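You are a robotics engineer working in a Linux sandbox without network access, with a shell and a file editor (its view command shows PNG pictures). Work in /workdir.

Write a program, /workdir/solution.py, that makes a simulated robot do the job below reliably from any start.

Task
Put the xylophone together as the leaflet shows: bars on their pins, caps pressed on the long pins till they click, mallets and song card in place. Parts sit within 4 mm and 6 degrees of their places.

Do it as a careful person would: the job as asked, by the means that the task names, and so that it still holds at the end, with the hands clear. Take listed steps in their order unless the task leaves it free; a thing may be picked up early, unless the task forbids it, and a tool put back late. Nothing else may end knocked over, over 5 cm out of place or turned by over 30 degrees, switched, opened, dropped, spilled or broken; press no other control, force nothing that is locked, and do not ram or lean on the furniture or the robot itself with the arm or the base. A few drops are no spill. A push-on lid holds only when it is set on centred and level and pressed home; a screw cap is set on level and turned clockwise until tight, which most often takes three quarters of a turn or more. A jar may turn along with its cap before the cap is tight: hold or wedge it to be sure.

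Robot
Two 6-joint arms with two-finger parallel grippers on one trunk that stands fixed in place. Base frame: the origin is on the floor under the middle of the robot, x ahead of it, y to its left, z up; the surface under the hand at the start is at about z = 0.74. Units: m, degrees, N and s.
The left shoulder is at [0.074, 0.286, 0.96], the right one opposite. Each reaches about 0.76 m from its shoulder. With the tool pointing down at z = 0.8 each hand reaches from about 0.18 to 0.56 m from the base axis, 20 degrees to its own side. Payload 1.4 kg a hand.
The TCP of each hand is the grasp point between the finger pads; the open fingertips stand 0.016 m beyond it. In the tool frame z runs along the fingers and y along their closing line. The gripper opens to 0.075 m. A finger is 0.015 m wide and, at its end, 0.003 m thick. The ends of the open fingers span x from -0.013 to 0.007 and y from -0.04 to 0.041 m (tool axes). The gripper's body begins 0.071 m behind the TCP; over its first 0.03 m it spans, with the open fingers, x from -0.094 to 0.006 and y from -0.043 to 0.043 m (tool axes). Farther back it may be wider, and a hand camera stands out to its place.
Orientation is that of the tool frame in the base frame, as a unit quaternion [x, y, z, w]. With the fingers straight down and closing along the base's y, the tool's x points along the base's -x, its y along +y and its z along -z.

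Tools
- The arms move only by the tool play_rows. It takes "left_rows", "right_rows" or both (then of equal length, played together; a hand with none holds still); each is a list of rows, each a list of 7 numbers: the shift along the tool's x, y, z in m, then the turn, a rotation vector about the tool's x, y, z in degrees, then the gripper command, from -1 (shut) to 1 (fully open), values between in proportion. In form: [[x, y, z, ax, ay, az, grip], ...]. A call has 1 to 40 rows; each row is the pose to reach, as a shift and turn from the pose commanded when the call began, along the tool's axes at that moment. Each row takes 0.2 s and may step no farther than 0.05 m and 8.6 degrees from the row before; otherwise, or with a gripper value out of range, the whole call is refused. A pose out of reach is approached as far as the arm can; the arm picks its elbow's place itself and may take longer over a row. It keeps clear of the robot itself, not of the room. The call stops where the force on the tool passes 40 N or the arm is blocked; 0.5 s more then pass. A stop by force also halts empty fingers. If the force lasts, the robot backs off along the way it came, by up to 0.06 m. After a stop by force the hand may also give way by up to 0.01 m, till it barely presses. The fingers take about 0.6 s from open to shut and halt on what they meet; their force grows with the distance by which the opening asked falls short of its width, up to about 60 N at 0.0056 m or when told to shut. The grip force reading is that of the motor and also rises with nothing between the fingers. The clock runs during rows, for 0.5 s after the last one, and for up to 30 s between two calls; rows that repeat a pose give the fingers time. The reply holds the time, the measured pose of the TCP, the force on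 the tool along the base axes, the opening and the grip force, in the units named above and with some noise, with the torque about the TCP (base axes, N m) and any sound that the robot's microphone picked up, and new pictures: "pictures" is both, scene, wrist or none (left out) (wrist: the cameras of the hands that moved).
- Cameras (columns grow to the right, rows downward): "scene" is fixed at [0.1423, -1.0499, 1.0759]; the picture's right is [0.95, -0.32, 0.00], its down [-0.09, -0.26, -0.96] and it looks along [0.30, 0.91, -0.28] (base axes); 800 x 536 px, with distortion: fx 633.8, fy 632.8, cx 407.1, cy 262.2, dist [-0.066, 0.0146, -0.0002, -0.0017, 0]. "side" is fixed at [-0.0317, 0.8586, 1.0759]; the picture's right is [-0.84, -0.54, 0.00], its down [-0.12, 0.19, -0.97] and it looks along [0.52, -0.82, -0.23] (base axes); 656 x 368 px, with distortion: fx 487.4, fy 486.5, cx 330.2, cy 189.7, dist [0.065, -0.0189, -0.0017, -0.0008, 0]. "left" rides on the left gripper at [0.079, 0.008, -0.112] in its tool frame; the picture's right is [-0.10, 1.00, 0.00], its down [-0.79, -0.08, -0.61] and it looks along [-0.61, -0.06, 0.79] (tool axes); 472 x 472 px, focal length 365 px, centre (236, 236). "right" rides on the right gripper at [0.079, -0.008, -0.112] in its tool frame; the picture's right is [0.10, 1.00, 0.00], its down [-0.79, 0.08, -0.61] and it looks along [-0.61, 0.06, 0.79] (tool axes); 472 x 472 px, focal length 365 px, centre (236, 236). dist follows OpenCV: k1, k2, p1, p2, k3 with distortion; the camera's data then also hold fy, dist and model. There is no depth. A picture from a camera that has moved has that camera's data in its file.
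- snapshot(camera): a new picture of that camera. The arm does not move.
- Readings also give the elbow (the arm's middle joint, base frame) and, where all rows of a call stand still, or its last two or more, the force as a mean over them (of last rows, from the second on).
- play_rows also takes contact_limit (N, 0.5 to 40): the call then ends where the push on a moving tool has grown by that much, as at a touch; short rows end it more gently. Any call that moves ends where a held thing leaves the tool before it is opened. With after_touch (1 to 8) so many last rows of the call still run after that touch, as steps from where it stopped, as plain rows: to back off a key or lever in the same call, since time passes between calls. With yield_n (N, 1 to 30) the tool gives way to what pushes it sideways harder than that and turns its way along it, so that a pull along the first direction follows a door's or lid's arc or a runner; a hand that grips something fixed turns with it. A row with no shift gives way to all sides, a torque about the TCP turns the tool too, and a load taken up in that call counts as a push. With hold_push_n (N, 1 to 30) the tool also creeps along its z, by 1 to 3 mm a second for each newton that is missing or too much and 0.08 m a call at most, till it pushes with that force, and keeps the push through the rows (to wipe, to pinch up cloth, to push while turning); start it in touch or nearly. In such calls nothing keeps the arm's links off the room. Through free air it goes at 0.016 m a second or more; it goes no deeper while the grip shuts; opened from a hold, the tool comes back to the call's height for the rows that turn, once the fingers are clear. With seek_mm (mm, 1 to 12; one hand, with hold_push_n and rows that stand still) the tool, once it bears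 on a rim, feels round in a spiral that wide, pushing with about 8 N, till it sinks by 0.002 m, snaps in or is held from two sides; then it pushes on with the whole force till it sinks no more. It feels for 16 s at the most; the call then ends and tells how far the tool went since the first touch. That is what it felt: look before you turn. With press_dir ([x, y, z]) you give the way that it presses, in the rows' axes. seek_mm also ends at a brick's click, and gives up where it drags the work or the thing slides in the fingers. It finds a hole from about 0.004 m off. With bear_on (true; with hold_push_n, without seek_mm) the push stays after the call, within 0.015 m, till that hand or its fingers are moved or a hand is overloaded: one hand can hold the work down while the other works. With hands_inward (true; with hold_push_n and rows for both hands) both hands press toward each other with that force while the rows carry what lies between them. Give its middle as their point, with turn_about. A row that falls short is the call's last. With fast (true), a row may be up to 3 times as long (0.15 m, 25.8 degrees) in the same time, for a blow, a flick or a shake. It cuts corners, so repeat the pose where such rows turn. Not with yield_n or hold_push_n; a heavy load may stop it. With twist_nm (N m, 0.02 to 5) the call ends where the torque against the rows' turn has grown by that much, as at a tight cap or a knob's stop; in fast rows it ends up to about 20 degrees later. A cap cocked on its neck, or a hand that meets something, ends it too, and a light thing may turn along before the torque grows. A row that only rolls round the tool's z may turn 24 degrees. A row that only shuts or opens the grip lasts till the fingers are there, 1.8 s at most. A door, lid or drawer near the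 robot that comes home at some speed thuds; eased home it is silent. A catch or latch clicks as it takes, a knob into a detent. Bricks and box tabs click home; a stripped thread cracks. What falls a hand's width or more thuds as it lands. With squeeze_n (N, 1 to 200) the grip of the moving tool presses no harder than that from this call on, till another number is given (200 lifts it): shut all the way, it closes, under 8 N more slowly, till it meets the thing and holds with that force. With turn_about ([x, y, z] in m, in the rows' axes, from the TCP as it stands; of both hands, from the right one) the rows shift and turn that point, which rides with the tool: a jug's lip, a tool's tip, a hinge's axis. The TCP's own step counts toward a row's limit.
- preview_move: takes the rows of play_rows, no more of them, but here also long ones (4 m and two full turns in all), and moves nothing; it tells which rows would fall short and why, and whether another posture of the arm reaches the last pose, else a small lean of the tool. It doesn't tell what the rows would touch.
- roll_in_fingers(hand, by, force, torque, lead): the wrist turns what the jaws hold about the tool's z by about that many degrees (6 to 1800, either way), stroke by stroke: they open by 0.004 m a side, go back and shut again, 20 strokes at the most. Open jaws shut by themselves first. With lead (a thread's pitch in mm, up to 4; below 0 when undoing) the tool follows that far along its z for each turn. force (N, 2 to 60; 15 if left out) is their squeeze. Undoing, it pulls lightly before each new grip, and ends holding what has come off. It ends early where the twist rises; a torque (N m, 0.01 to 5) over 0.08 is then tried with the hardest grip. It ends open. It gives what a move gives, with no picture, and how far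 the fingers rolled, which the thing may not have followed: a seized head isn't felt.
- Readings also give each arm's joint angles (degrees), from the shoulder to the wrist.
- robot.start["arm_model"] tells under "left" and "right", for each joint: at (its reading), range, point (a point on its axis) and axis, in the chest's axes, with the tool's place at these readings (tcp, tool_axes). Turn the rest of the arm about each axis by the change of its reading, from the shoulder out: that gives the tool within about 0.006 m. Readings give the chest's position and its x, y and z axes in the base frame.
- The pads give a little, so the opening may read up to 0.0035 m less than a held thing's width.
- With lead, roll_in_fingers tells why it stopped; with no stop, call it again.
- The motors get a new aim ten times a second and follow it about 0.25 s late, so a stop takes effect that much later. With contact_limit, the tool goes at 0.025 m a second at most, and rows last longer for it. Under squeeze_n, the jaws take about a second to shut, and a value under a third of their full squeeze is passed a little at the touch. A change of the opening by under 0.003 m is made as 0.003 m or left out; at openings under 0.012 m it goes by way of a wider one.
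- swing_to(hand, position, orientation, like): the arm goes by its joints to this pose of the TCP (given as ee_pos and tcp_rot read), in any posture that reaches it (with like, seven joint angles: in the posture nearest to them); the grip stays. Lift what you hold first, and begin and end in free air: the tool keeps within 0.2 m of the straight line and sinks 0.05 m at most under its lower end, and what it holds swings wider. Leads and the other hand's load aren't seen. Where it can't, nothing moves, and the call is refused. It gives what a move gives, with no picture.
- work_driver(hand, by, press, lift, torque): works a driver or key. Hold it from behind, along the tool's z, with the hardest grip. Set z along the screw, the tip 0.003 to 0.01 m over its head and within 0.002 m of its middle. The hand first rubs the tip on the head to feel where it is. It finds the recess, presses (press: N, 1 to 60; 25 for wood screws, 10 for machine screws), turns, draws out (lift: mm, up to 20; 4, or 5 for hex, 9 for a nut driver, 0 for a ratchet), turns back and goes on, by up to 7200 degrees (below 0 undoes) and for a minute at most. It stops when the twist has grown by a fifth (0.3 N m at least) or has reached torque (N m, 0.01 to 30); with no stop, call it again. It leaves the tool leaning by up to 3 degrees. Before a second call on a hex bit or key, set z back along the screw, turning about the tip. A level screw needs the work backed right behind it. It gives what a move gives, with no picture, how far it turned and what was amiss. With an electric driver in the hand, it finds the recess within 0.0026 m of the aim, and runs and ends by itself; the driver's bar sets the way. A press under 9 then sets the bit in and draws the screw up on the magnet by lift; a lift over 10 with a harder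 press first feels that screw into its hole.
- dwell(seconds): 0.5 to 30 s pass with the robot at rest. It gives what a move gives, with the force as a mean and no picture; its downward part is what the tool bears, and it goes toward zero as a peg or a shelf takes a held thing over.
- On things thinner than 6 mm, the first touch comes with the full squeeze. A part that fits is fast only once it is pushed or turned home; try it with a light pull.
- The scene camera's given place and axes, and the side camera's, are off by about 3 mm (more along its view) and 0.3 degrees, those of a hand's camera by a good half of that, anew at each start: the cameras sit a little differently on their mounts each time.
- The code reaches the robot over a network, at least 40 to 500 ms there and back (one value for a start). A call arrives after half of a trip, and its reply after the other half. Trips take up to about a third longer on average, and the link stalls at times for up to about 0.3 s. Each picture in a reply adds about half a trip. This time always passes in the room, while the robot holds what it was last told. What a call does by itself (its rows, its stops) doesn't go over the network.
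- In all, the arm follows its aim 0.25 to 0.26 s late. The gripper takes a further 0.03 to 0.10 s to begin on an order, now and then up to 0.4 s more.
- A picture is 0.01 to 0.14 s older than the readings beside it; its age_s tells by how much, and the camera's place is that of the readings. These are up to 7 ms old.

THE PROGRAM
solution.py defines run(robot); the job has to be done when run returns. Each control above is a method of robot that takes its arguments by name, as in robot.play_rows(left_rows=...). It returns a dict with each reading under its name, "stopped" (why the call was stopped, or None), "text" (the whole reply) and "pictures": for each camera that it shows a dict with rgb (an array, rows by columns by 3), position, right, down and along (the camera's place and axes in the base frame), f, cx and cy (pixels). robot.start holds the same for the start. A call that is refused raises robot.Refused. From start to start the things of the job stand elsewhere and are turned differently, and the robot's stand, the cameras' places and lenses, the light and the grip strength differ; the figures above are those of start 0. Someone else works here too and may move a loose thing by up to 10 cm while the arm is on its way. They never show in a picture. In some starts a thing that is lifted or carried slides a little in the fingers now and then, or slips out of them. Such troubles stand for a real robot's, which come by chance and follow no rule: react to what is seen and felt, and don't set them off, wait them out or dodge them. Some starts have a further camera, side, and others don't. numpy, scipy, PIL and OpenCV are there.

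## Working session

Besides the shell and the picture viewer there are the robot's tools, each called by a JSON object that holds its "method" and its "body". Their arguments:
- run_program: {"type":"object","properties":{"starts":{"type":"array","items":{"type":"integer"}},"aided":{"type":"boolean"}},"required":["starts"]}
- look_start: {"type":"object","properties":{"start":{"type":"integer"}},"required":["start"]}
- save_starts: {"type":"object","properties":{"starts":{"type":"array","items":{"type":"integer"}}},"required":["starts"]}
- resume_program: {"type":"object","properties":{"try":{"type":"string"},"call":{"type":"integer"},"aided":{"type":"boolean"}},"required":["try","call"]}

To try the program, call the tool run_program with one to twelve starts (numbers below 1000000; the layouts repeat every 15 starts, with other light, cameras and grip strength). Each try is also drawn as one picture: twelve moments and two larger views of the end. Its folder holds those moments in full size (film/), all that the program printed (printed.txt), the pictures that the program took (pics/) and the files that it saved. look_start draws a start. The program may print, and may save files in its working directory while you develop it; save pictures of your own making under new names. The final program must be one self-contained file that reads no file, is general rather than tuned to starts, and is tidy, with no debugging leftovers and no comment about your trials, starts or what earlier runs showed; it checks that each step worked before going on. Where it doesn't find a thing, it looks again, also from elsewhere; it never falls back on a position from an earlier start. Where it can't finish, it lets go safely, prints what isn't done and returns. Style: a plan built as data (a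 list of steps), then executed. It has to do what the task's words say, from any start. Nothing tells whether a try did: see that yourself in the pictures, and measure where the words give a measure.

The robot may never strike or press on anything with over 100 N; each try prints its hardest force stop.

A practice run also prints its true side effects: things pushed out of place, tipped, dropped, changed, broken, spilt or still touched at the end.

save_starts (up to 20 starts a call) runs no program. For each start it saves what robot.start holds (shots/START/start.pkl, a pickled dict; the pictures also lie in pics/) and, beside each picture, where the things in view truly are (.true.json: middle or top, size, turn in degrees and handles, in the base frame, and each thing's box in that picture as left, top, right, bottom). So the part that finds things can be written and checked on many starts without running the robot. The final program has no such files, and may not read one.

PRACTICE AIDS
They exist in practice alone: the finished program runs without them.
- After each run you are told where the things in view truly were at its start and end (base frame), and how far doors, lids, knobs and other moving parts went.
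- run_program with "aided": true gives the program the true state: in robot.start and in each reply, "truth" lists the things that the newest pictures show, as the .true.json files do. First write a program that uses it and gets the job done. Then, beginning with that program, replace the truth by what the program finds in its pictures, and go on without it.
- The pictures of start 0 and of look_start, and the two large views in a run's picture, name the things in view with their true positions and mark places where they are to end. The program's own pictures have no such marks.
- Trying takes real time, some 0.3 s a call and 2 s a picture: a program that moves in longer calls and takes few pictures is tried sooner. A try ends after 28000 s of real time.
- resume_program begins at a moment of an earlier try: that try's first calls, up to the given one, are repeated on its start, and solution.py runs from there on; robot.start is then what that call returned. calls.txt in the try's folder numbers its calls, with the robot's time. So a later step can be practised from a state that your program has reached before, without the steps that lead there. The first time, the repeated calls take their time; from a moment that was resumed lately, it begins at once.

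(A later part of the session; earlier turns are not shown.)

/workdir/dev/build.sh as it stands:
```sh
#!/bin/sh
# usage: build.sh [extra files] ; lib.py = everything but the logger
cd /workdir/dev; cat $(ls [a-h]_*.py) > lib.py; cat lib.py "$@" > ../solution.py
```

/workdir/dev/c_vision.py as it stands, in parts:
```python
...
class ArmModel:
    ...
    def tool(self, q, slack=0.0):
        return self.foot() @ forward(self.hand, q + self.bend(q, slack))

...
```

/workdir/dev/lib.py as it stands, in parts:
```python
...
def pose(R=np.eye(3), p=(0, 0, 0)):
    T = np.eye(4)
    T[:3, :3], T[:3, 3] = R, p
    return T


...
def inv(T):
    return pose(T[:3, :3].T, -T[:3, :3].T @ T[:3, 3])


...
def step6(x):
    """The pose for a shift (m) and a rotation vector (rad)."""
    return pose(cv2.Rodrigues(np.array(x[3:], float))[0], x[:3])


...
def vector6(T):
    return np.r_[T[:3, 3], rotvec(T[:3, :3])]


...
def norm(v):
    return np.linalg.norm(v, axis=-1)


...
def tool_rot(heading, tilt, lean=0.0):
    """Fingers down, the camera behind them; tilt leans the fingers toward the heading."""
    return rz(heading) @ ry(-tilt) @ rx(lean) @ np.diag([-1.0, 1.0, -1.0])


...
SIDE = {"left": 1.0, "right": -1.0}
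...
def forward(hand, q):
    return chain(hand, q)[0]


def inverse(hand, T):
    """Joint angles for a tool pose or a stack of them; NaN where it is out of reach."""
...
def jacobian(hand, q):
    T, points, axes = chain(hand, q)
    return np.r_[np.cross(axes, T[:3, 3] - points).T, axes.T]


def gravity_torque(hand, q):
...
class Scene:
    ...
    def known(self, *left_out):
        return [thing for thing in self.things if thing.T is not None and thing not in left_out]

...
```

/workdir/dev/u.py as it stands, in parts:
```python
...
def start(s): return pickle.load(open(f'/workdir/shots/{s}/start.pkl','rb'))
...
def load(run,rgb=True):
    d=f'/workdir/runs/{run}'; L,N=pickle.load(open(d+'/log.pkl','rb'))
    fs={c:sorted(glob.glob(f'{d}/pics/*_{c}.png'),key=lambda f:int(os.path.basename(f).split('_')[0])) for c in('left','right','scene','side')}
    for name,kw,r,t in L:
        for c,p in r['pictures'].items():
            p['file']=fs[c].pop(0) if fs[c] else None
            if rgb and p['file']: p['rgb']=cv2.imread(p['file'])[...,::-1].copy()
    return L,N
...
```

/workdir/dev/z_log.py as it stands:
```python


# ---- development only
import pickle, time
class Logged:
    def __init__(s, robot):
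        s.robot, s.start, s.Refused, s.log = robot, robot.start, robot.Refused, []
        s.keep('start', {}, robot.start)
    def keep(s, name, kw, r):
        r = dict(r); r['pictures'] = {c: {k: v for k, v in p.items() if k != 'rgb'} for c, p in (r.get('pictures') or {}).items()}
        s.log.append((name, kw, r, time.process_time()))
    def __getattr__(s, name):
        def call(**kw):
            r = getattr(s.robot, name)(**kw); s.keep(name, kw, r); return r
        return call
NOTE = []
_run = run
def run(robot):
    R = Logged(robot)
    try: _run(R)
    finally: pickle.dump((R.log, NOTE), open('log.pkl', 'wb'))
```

View /workdir/start0/pics/000_scene.png

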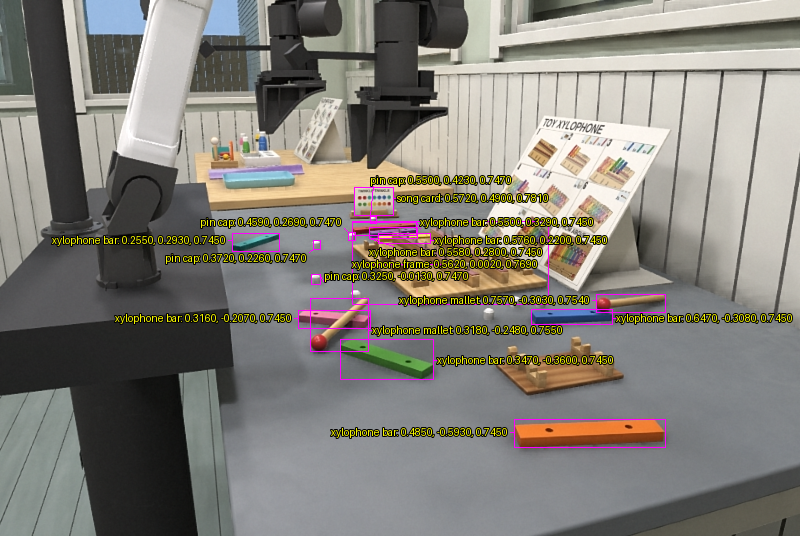

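View /workdir/tmp/top11.png

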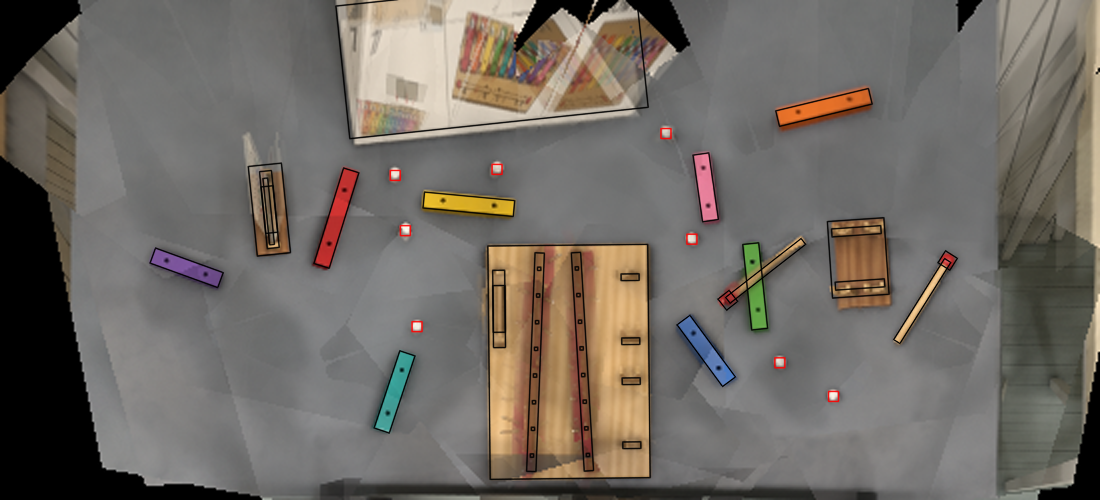

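```bash
cd /workdir && cat > dev/e_arm.py <<'EOF'

# ----------------------------------------------------------------------------- moving an arm

FRICTION = np.array([0.35, 0.34, 0.85, 0.7, 0.6, 0.55])
DROOP = np.array([0.0, 0.15, 0.15, 0.0, 0.0, 0.0])


class Arm(ArmModel):
    """One arm. q is what its joints read, aim is what they were last told."""

    def __init__(self, robot, hand):
        super().__init__(hand)
        self.robot, self.grip, self.held, self.hold = robot, 1.0, None, None
        self.q = self.aim = np.delete(robot.start[hand + "_joint angles"], 2)
        self.in_step = False
        self.read(robot.start)

    def read(self, reply):
        joints = np.delete(reply[self.hand + "_joint angles"], 2)
        q = inverse(self.hand, pose(forward(self.hand, joints)[:3, :3], reply[self.hand + "_ee_pos"]))
        q = q if np.abs(q - joints).max() < 0.4 else joints
        self.slack, self.q = np.clip(self.slack + (q - self.q) / 0.5, -1, 1), q
        self.reply, self.opening = reply, reply[self.hand + "_opening"]

    @property
    def T(self):
        return self.tool(self.q, self.slack)

    def friction(self, q):
        """How many degrees each joint comes to rest short of its aim."""
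        return FRICTION + np.array([0, 0.1, 0, 0, 0, 0]) * np.abs(gravity_torque(self.hand, q))

    def swing(self, q):
        """Goes to these joint angles whatever the aim was, which also makes the aim known."""
        T = forward(self.hand, q)
        self.read(self.robot.swing_to(hand=self.hand, position=T[:3, 3].tolist(), like=np.insert(q, 2, 0).tolist(),
                                      orientation=Rot.from_matrix(T[:3, :3]).as_quat().tolist()))
        self.aim, self.in_step = q, not self.reply["stopped"]

    def play(self, path, **options):
        """Takes the aim through these joint angles, in a row each or more. Tells whether it got to the end."""
        aims = [self.aim]
        for q in path:
            move = jacobian(self.hand, (q + aims[-1]) / 2) @ np.radians(q - aims[-1])
            rows = max(norm(move[:3]) / 0.03, np.degrees(norm(move[3:])) / 6, np.abs(q - aims[-1]).max() / 6)
            aims += list(np.linspace(aims[-1], q, int(rows) + 2)[1:])
        for first in range(1, len(aims), 24):
            origin, part = inv(forward(self.hand, self.aim)), aims[first:first + 24]
            moves = [vector6(origin @ forward(self.hand, q)) for q in part]
            rows = [[*move[:3].tolist(), *np.degrees(move[3:]).tolist(), self.grip] for move in moves]
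            self.read(self.robot.play_rows(**{self.hand + "_rows": rows}, **(options if first + 24 >= len(aims) else {})))
            self.aim = part[-1]
            if self.reply["stopped"]:
                self.aim, self.in_step = self.q, False
                return False
        return True
EOF
cat > dev/exp5.py <<'EOF'

def run(robot):
    arms = {h: Arm(robot, h) for h in SIDE}
    park = {h: inverse(h, pose(tool_rot(30 * s, 0), [0.27, 0.45 * s, 0.98])) for h, s in SIDE.items()}
    for h in ('right', 'left'): arms[h].swing(park[h])
    rng = np.random.default_rng(0)
    BACK = np.array([0.8, 1.2, 1.2, 1.8, 1.2, 1.2])
    for h, s in SIDE.items():
        a = arms[h]
        for (x, y, hd, t) in [(.40, .1, 0, 10), (.42, -.05, 0, 30), (.30, .2, -80, 10)]:
            q0 = inverse(h, pose(tool_rot(hd * s, t), [x, y * s, .87]))
            for mode, mask in (('all', np.ones(6)), ('fine', np.array([1., 0, 1, 0, 0, 1])), ('slow', np.array([1., 0, 1, 0, 0, 1]))):
                goal = q0 + rng.normal(0, 1, 6)
                if mode == 'all': a.play([goal - 3, goal - 3]); 
                else: goal = np.where(mask, goal, a.q)
                lag = a.friction(goal)
                for it in range(5):
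                    rest = a.q - DROOP
                    back = np.where(mask, goal - BACK - a.friction(goal) - DROOP, rest); end = np.where(mask, goal + lag - DROOP, rest)
                    if mode == 'slow':
                        mid = np.where(mask, goal - BACK + lag - DROOP, rest)
                        a.play([back, back, mid, (mid + end) / 2, end, end])
                    else: a.play([back, back, end, end])
                    e = a.q - goal; q1 = a.q
                    lag = lag - e * mask
                    a.play([a.q - DROOP] * 2)
                    d = jacobian(h, goal) @ np.radians(e)
                    print(h[0], x, mode, it, e.round(2), (d[:3] * 1e3).round(1), 'creep', (a.q - q1).round(2))
        a.play([park[h]])
EOF
dev/build.sh exp5.py z_log.py && python3 -c "import solution"
```

```text
(no output)
```

{"method": "run_program", "body": {"starts": [11,26]}}

```text
start 11: the program ran to its end; ended at 264 s after 190 calls; force stops 0; side effects: none; picture: runs/007_start11/film.png
truly, at the start (base frame, m): xylophone frame middle [0.355, 0.045, 0.769], turned 1.0 degrees; xylophone bar middle [0.568, 0.395, 0.745], turned 73.0 degrees; xylophone bar middle [0.74, -0.332, 0.745], turned 14.0 degrees; xylophone bar middle [0.59, 0.197, 0.745], turned -5.0 degrees; xylophone bar middle [0.471, -0.232, 0.745], turned -83.0 degrees; xylophone bar middle [0.308, 0.307, 0.745], turned 72.0 degrees; xylophone bar middle [0.373, -0.16, 0.745], turned -53.0 degrees; xylophone bar middle [0.491, 0.62, 0.745], turned -19.0 degrees; xylophone bar middle [0.618, -0.156, 0.745], turned -81.0 degrees; xylophone mallet middle [0.491, -0.243, 0.757], turned 128.0 degrees; xylophone mallet middle [0.453, -0.486, 0.748], turned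 -32.0 degrees; song card middle [0.576, 0.497, 0.781], turned 6.0 degrees; pin cap middle [0.407, 0.274, 0.747], turned -32.0 degrees; pin cap middle [0.644, 0.155, 0.747], turned -86.0 degrees; pin cap middle [0.635, 0.307, 0.747], turned -60.0 degrees; pin cap middle [0.552, 0.291, 0.747], turned -7.0 degrees
truly, at the end (base frame, m): xylophone frame middle [0.355, 0.045, 0.769], turned 1.0 degrees; xylophone bar middle [0.568, 0.395, 0.745], turned 73.0 degrees; xylophone bar middle [0.74, -0.332, 0.745], turned 14.0 degrees; xylophone bar middle [0.59, 0.197, 0.745], turned -5.0 degrees; xylophone bar middle [0.471, -0.232, 0.745], turned -83.0 degrees; xylophone bar middle [0.308, 0.307, 0.745], turned 72.0 degrees; xylophone bar middle [0.373, -0.16, 0.745], turned -53.0 degrees; xylophone bar middle [0.491, 0.62, 0.745], turned -19.0 degrees; xylophone bar middle [0.618, -0.156, 0.745], turned -81.0 degrees; xylophone mallet middle [0.491, -0.243, 0.757], turned 128.0 degrees; xylophone mallet middle [0.453, -0.486, 0.748], turned -32.0 degrees; song card middle [0.576, 0.497, 0.781], turned 6.0 degrees; pin cap middle [0.407, 0.274, 0.747], turned -32.0 degrees; pin cap middle [0.644, 0.155, 0.747], turned -86.0 degrees; pin cap middle [0.635, 0.307, 0.747], turned -60.0 degrees; pin cap middle [0.552, 0.291, 0.747], turned -7.0 degrees
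6] [-1.6 -0.6 -0.4] creep [-0.06 -0.08  0.18 -0.19  0.02  0.04]
r 0.42 fine 3 [-0.1  -0.14  0.07  0.01  0.1  -0.25] [ 0.7 -1.2  0.9] creep [-0.15 -0.    0.04  0.08  0.02 -0.05]
r 0.42 fine 4 [ 0.16 -0.12  0.55  0.13  0.13  0.21] [-2.8 -1.4 -2. ] creep [-0.1   0.15 -0.21  0.16  0.    0.  ]
r 0.42 slow 0 [-0.02 -0.18  0.32 -0.3  -0.    0.23] [ 0.1 -0.   0.1] creep [-0.18  0.06 -0.13  0.17  0.01  0.02]
r 0.42 slow 1 [ 0.03 -0.18  0.5  -0.29 -0.02 -0.32] [-0.9 -0.7 -0.9] creep [-0.08  0.08 -0.12  0.14  0.01  0.02]
r 0.42 slow 2 [ 0.15 -0.18 -0.86 -0.23 -0.01  0.3 ] [2.8 5.2 6.5] creep [-0.09 -0.1   0.24 -0.24  0.01  0.01]
r 0.42 slow 3 [-0.07 -0.12  0.14 -0.2  -0.02 -0.32] [ 0.6 -0.4  0.4] creep [-0.07 -0.02 -0.02  0.05  0.01  0.03]
r 0.42 slow 4 [ 0.   -0.16 -0.1  -0.09  0.01  0.35] [0.8 1.1 2. ] creep [-0.07  0.08 -0.17  0.16 -0.03 -0.07]
r 0.3 all 0 [ 0.05  0.08  0.27 -0.25  0.   -0.19] [-0.6 -0.2 -1.4] creep [-0.07  0.06 -0.14  0.08  0.    0.03]
r 0.3 all 1 [-0.11 -0.4  -0.02  0.21  0.21  0.16] [ 0.2 -1.1  1.8] creep [-0.24 -0.03  0.01  0.03 -0.   -0.14]
r 0.3 all 2 [ 0.4   0.21 -0.23  0.03 -0.    0.36] [-0.1  2.1  0. ] creep [-0.02 -0.06 -0.06  0.21  0.01 -0.02]
r 0.3 all 3 [ 0.01 -0.43  0.44  0.28 -0.09  0.18] [-3.2 -1.1  0.1] creep [ 0.16 -0.14  0.02  0.02  0.1   0.06]
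r 0.3 all 4 [ 0.02  0.55 -0.72  0.07  0.11 -0.22] [3.3 1.1 0.5] creep [-0.07 -0.14  0.05 -0.   -0.01 -0.07]
r 0.3 fine 0 [ 0.25  0.03 -0.03  0.03  0.    0.3 ] [-0.6  1.1 -0. ] creep [-0.04  0.02  0.08  0.01 -0.   -0.04]
r 0.3 fine 1 [-0.07  0.06 -0.39 -0.04  0.   -0.22] [2.6 0.7 1.3] creep [-0.09  0.01 -0.06  0.25  0.   -0.09]
r 0.3 fine 2 [ 0.01 -0.07  0.49  0.11  0.    0.07] [-3.1 -1.4 -1.6] creep [-0.1   0.06 -0.06  0.1   0.   -0.1 ]
r 0.3 fine 3 [ 0.08 -0.04  0.41  0.17 -0.    0.14] [-3.1 -1.  -1.4] creep [-0.04  0.01  0.05 -0.06  0.01  0.06]
r 0.3 fine 4 [-0.03 -0.02 -0.34  0.19 -0.   -0.17] [1.4 0.4 1.4] creep [ 0.04  0.01  0.02 -0.03  0.    0.34]
r 0.3 slow 0 [0.07 0.07 0.22 0.18 0.   0.17] [-2.3 -0.6 -1. ] creep [-0.09 -0.07  0.1  -0.03  0.    0.01]
r 0.3 slow 1 [ 0.21  0.   -0.23  0.09  0.01  0.31] [0.4 1.3 0.9] creep [-0.04 -0.01  0.03 -0.02 -0.   -0.04]
r 0.3 slow 2 [-0.23 -0.01  0.15  0.13 -0.1  -0.33] [-0.9 -1.4 -0.5] creep [-0.05 -0.01  0.04 -0.04  0.1   0.05]
r 0.3 slow 3 [ 0.2   0.06 -0.05  0.15  0.    0.1 ] [-0.8  0.7 -0. ] creep [-0.03 -0.04  0.04  0.   -0.   -0.03]
r 0.3 slow 4 [0.   0.04 0.15 0.06 0.   0.  ] [-1.2 -0.6 -0.7] creep [-0.08 -0.02  0.05 -0.03  0.    0.02]

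start 26: the program ran to its end; ended at 280 s after 190 calls; force stops 0; side effects: none; picture: runs/007_start26/film.png
truly, at the start (base frame, m): xylophone frame middle [0.355, 0.045, 0.769], turned 1.0 degrees; xylophone bar middle [0.568, 0.395, 0.745], turned 73.0 degrees; xylophone bar middle [0.74, -0.332, 0.745], turned 14.0 degrees; xylophone bar middle [0.59, 0.197, 0.745], turned -5.0 degrees; xylophone bar middle [0.471, -0.232, 0.745], turned -83.0 degrees; xylophone bar middle [0.308, 0.307, 0.745], turned 72.0 degrees; xylophone bar middle [0.373, -0.16, 0.745], turned -53.0 degrees; xylophone bar middle [0.491, 0.62, 0.745], turned -19.0 degrees; xylophone bar middle [0.618, -0.156, 0.745], turned -81.0 degrees; xylophone mallet middle [0.491, -0.243, 0.757], turned 128.0 degrees; xylophone mallet middle [0.453, -0.486, 0.748], turned -32.0 degrees; song card middle [0.576, 0.497, 0.781], turned 6.0 degrees; pin cap middle [0.407, 0.274, 0.747], turned -32.0 degrees; pin cap middle [0.644, 0.155, 0.747], turned -86.0 degrees; pin cap middle [0.635, 0.307, 0.747], turned -60.0 degrees; pin cap middle [0.552, 0.291, 0.747], turned -7.0 degrees
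truly, at the end (base frame, m): xylophone frame middle [0.355, 0.045, 0.769], turned 1.0 degrees; xylophone bar middle [0.568, 0.395, 0.745], turned 73.0 degrees; xylophone bar middle [0.74, -0.332, 0.745], turned 14.0 degrees; xylophone bar middle [0.59, 0.197, 0.745], turned -5.0 degrees; xylophone bar middle [0.471, -0.232, 0.745], turned -83.0 degrees; xylophone bar middle [0.308, 0.307, 0.745], turned 72.0 degrees; xylophone bar middle [0.373, -0.16, 0.745], turned -53.0 degrees; xylophone bar middle [0.491, 0.62, 0.745], turned -19.0 degrees; xylophone bar middle [0.618, -0.156, 0.745], turned -81.0 degrees; xylophone mallet middle [0.491, -0.243, 0.757], turned 128.0 degrees; xylophone mallet middle [0.453, -0.486, 0.748], turned -32.0 degrees; song card middle [0.576, 0.497, 0.781], turned 6.0 degrees; pin cap middle [0.407, 0.274, 0.747], turned -32.0 degrees; pin cap middle [0.644, 0.155, 0.747], turned -86.0 degrees; pin cap middle [0.635, 0.307, 0.747], turned -60.0 degrees; pin cap middle [0.552, 0.291, 0.747], turned -7.0 degrees
-0.8 -0.1] creep [-0.04 -0.03  0.02 -0.01 -0.02  0.06]
r 0.42 fine 3 [-0.17 -0.04 -0.44 -0.01  0.12 -0.32] [2.8 0.1 2.9] creep [-0.07  0.03  0.12  0.06  0.01  0.03]
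r 0.42 fine 4 [-0.17 -0.07  0.11 -0.04  0.12 -0.22] [ 1.1 -1.7  0.1] creep [-0.11 -0.07  0.32 -0.05 -0.   -0.01]
r 0.42 slow 0 [ 0.06  0.02 -0.14  0.06  0.    0.01] [-0.1  0.7  0.5] creep [-0.09  0.08 -0.2   0.23  0.01  0.01]
r 0.42 slow 1 [-0.04  0.1  -0.45  0.2   0.    0.01] [1.1 0.7 1.4] creep [-0.12 -0.02 -0.01  0.02 -0.01 -0.02]
r 0.42 slow 2 [0.12 0.06 0.4  0.21 0.03 0.17] [-2.7 -1.2 -2.9] creep [-0.12  0.    0.12 -0.06 -0.05 -0.12]
r 0.42 slow 3 [-0.13  0.1   0.42  0.23  0.01 -0.18] [-1.4 -3.2 -3.4] creep [-0.08 -0.12  0.2  -0.18  0.01  0.12]
r 0.42 slow 4 [ 0.11  0.13 -0.33  0.26  0.02  0.06] [-0.4  1.   0.4] creep [-0.07 -0.01  0.01  0.01  0.01  0.03]
r 0.3 all 0 [ 0.22 -0.08  0.5  -0.31  0.    0.18] [-2.   0.3 -1.6] creep [-0.02 -0.08  0.04  0.05 -0.    0.08]
r 0.3 all 1 [-0.09  0.36 -0.6   0.23  0.01 -0.23] [2.3 0.4 0.8] creep [-0.1  -0.08 -0.02 -0.01  0.    0.  ]
r 0.3 all 2 [-0.26 -0.4  -0.12  0.63  0.   -0.1 ] [-0.6 -1.7  2.2] creep [-0.3  -0.17  0.15 -0.09  0.   -0.1 ]
r 0.3 all 3 [-0.03  0.1   0.39 -0.69 -0.09 -0.17] [ 0.4  0.2 -2. ] creep [-0.06  0.04 -0.12  0.07  0.    0.04]
r 0.3 all 4 [ 0.38 -0.3   0.02  0.07  0.11  0.55] [-0.9  1.4  1.2] creep [-0.04  0.01 -0.06  0.06 -0.   -0.04]
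r 0.3 fine 0 [ 0.31 -0.09  0.28 -0.02  0.    0.27] [-2.1  0.8 -0.7] creep [-0.02 -0.01  0.01  0.   -0.   -0.02]
r 0.3 fine 1 [ 0.1  -0.1  -0.1  -0.14  0.11  0.16] [1.1 0.7 0.9] creep [-0.14  0.12 -0.08  0.09 -0.12 -0.04]
r 0.3 fine 2 [-0.09 -0.09  0.06 -0.2   0.   -0.33] [ 1.  -0.2  0.2] creep [-0.09  0.07 -0.06  0.08  0.    0.21]
r 0.3 fine 3 [-0.35 -0.12  0.24 -0.14 -0.01 -0.39] [ 0.3 -1.9 -0.4] creep [-0.08  0.05  0.02  0.01  0.01  0.02]
r 0.3 fine 4 [ 0.39 -0.14 -0.6  -0.2   0.11  0.55] [3.3 3.5 3. ] creep [-0.09 -0.01  0.28  0.04 -0.01 -0.19]
r 0.3 slow 0 [-0.05  0.05  0.04  0.17 -0.1   0.15] [-1.1 -0.4 -0.4] creep [-0.1  -0.03  0.06 -0.03 -0.   -0.  ]
r 0.3 slow 1 [ 0.21  0.11  0.06  0.19 -0.09  0.01] [-1.7  0.5 -0.7] creep [-0.05  0.04 -0.04  0.11 -0.    0.05]
r 0.3 slow 2 [-0.29  0.01 -0.42  0.18 -0.1  -0.29] [ 2.3 -0.2  1.5] creep [-0.12  0.01 -0.01  0.   -0.   -0.12]
r 0.3 slow 3 [ 0.1   0.07  0.18  0.23 -0.2   0.  ] [-2.4  0.  -1. ] creep [-0.21 -0.03 -0.02  0.05 -0.   -0.11]
r 0.3 slow 4 [-0.03  0.08  0.09  0.31 -0.2  -0.13] [-1.9 -0.5 -0.7] creep [ 0.01  0.02  0.01 -0.04  0.11  0.01]
```

```bash
cd /workdir && cat > tmp/t4.py <<'EOF'
import sys; sys.path.insert(0,'/workdir/dev')
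from u import *; from lib import *
L,N=load('007_start11',False)
aim=None
for i,(n,kw,r,t) in enumerate(L[:40]):
    if n=='swing_to':
        if kw['hand']=='left': cmd=pose(Rot.from_quat(kw['orientation']).as_matrix(),kw['position'])
        continue
    if n!='play_rows': continue
    row=np.array(kw['left_rows'][-1]); cmd=cmd@step6(np.r_[row[:3],np.radians(row[3:6])]); aim=inverse('left',cmd)
    j=np.delete(r['left_joint angles'],2); T=forward('left',j)
    print(i,len(kw['left_rows']),round(r['clock'],1),'aim',aim.round(2),'j',j,'pos',np.array(r['left_ee_pos'])*1e3,((T[:3,3]-r['left_ee_pos'])*1e3).round(1))
EOF
python3 tmp/t4.py
```

```text
3 16 6.3 aim [26.56 27.42 87.6  47.86 91.36 26.42] j [26.6 26.6 88.  48.9 90.6 26.1] pos [424.   98.1 906.5] [ 0.4 -0.3  0.2]
4 5 7.8 aim [29.91 31.54 91.3  51.56 94.96 29.97] j [29.6 30.6 90.4 51.1 94.2 29.4] pos [394.4  98.7 867.7] [0.5 0.3 0.3]
5 2 8.8 aim [29.67 30.4  90.39 51.01 94.21 29.47] j [29.6 30.6 90.4 51.1 94.1 29.4] pos [394.6  98.6 868. ] [ 0.2  0.1 -0. ]
6 6 10.6 aim [29.8  31.42 91.35 51.42 95.11 29.93] j [29.4 30.5 90.6 50.7 94.2 29.3] pos [396.1  99.9 867.7] [ 0.2 -0.1  0.1]
7 2 11.5 aim [29.41 30.31 90.52 50.67 94.2  29.31] j [29.3 30.5 90.6 50.7 94.2 29.3] pos [396.6 100.1 867.9] [ 0.   0.3 -0.1]
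8 6 13.2 aim [29.95 31.37 91.28 51.62 95.27 30.04] j [29.7 30.3 90.8 50.7 94.7 29.5] pos [395.1  99.3 868. ] [0.2 0.3 0.2]
9 2 14.2 aim [29.75 30.16 90.67 50.67 94.71 29.55] j [29.7 30.3 90.9 50.7 94.8 29.6] pos [394.6  99.7 867.5] [0.3 0.3 0.2]
10 6 15.9 aim [29.77 31.48 91.05 51.81 94.92 29.91] j [29.4 30.  91.  50.8 94.2 29. ] pos [394.8 100.7 869.6] [-0.1  0.3 -0.3]
11 2 16.9 aim [29.43 29.89 90.73 50.88 94.2  29.03] j [29.3 29.9 91.  50.8 94.1 29. ] pos [395.2 100.9 869.8] [-0.2  0.3  0.2]
12 6 18.7 aim [29.9  31.87 90.77 51.79 95.08 30.31] j [29.7 30.8 90.2 51.  94.2 29.5] pos [396.1  97.9 867.7] [-0.5 -0.2 -0.2]
13 2 19.6 aim [29.64 30.7  89.92 51.07 94.19 29.44] j [29.6 30.8 90.2 51.  94.2 29.6] pos [396.2  98.2 867.9] [-0.2  0.  -0.4]
14 4 20.9 aim [31.09 30.66 89.95 51.1  94.2  29.65] j [30.7 30.7 90.  51.  94.1 28.6] pos [393.3  91.9 868.7] [-0.3 -0.2  0.3]
15 2 21.9 aim [30.65 30.59 89.85 50.95 94.09 28.55] j [30.6 30.8 89.9 51.  94.1 28.8] pos [393.7  92.3 868.7] [ 0.  -0.4  0. ]
16 4 23.2 aim [31.18 30.6  89.21 50.96 94.09 30.2 ] j [30.8 30.7 88.6 51.  94.2 29.5] pos [399.4  86.3 874.9] [ 0.   0.4 -0. ]
17 2 24.2 aim [30.85 30.59 88.38 51.03 94.21 29.55] j [30.7 30.8 88.5 51.  94.1 29.5] pos [399.9  87.  875.1] [ 0.1 -0.2 -0.4]
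18 4 25.6 aim [31.07 30.59 89.93 51.07 94.1  29.76] j [30.6 30.7 89.7 51.  94.1 28.8] pos [394.6  91.2 870. ] [0.2 0.1 0.2]
19 2 26.5 aim [30.62 30.53 89.63 50.94 94.1  28.82] j [30.6 30.8 89.7 51.  94.1 28.9] pos [395.1  91.7 870. ] [-0.4 -0.4 -0.4]
20 4 27.8 aim [31.18 30.65 89.4  51.09 94.09 30.04] j [31.  30.7 89.  51.  94.2 29.4] pos [396.9  86.4 873.2] [-0.1  0.3 -0. ]
21 2 28.8 aim [31.03 30.61 88.76 51.04 94.2  29.43] j [31.  30.8 88.9 51.  94.1 29.4] pos [397.1  86.4 873.3] [-0.1 -0.1 -0.3]
22 4 30.1 aim [30.89 30.64 89.75 51.07 94.1  29.71] j [30.5 30.7 90.  50.9 94.1 28.8] pos [394.   92.7 869. ] [ 0.1 -0.2 -0. ]
23 2 31.1 aim [30.48 30.5  89.92 50.88 94.1  28.78] j [30.5 30.7 90.  50.9 94.2 28.9] pos [394.2  93.  868.9] [ 0.1 -0.4  0.1]
24 7 33.0 aim [27.46 30.5  89.41 50.86 94.19 29.29] j [27.1 30.8 88.8 51.  94.2 28.6] pos [411.2 110.1 873.2] [0.1 0.2 0.2]
25 2 34.0 aim [27.13 30.66 88.68 50.97 94.21 28.63] j [27.1 30.9 88.8 51.  94.2 28.6] pos [411.5 110.5 873.2] [-0.3 -0.1 -0.5]
26 6 35.8 aim [27.44 30.76 89.29 51.12 94.19 29.41] j [27.  30.8 89.  51.  94.2 28.6] pos [410.3 111.4 872.3] [0.4 0.  0.2]
27 2 36.7 aim [27.03 30.59 88.99 50.92 94.2  28.63] j [27.  30.9 89.  51.  94.2 28.7] pos [410.6 111.7 872.3] [-0.  -0.3 -0.5]
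28 6 38.5 aim [27.52 30.7  88.87 51.08 94.19 29.52] j [27.1 30.8 88.1 51.  94.2 28.8] pos [414.7 108.8 876. ] [ 0.  -0.4  0.4]
29 2 39.4 aim [27.05 30.63 88.07 50.9  94.19 28.76] j [27.  30.9 88.1 51.  94.2 28.8] pos [415.1 109.1 876. ] [-0.2  0.  -0.3]
30 6 41.2 aim [27.57 30.77 89.36 51.08 94.2  29.51] j [27.2 30.8 88.5 51.  94.2 28.8] pos [412.5 109.2 874.4] [-0.  -0.4  0.2]
31 2 42.1 aim [27.15 30.63 88.44 50.93 94.19 28.75] j [27.  30.8 88.5 51.  94.2 28.8] pos [413.  110.  874.7] [ 0.1  0.  -0.1]
32 6 43.9 aim [27.54 30.62 89.48 51.   94.2  29.51] j [27.2 30.8 88.7 51.  94.2 28.8] pos [411.7 109.7 873.8] [-0.2 -0.4 -0. ]
33 2 44.8 aim [27.14 30.65 88.55 51.   94.19 28.74] j [27.1 30.9 88.6 51.1 94.2 28.8] pos [412.1 110.1 873.9] [-0.3 -0.2 -0.4]
34 7 46.8 aim [ 45.43  40.16  70.1   41.9  108.16  41.26] j [ 45.4  38.7  71.6  42.8 107.1  40.4] pos [436.7 -51.3 906.9] [ 0.3 -0.2 -0.1]
35 6 48.5 aim [ 48.78  44.47  73.8   45.6  111.76  44.81] j [ 48.3  43.4  73.1  44.6 110.9  44.1] pos [412.3 -50.  858.8] [ 0.2  0.6 -0.3]
36 2 49.5 aim [ 48.37  43.32  72.77  44.73 110.92  44.17] j [ 48.2  43.4  73.   44.8 110.9  44.2] pos [412.9 -48.6 859. ] [ 0.  -0.  -0.1]
37 7 51.4 aim [ 48.85  44.17  73.98  45.77 111.99  44.9 ] j [ 48.4  43.3  73.   45.1 111.1  44.1] pos [411.4 -48.8 860.1] [-0.   0.2 -0.5]
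38 2 52.4 aim [ 48.42  43.16  72.7   45.24 111.11  44.12] j [ 48.3  43.3  72.9  45.2 111.   44.1] pos [412.3 -47.9 860.5] [-0.4 -0.3 -0.5]
39 7 54.3 aim [ 48.87  44.02  74.23  45.43 112.04  45.04] j [ 48.3  42.8  73.7  44.3 111.1  44.1] pos [412.3 -48.4 860.7] [ 0.1 -0.   0.1]
```

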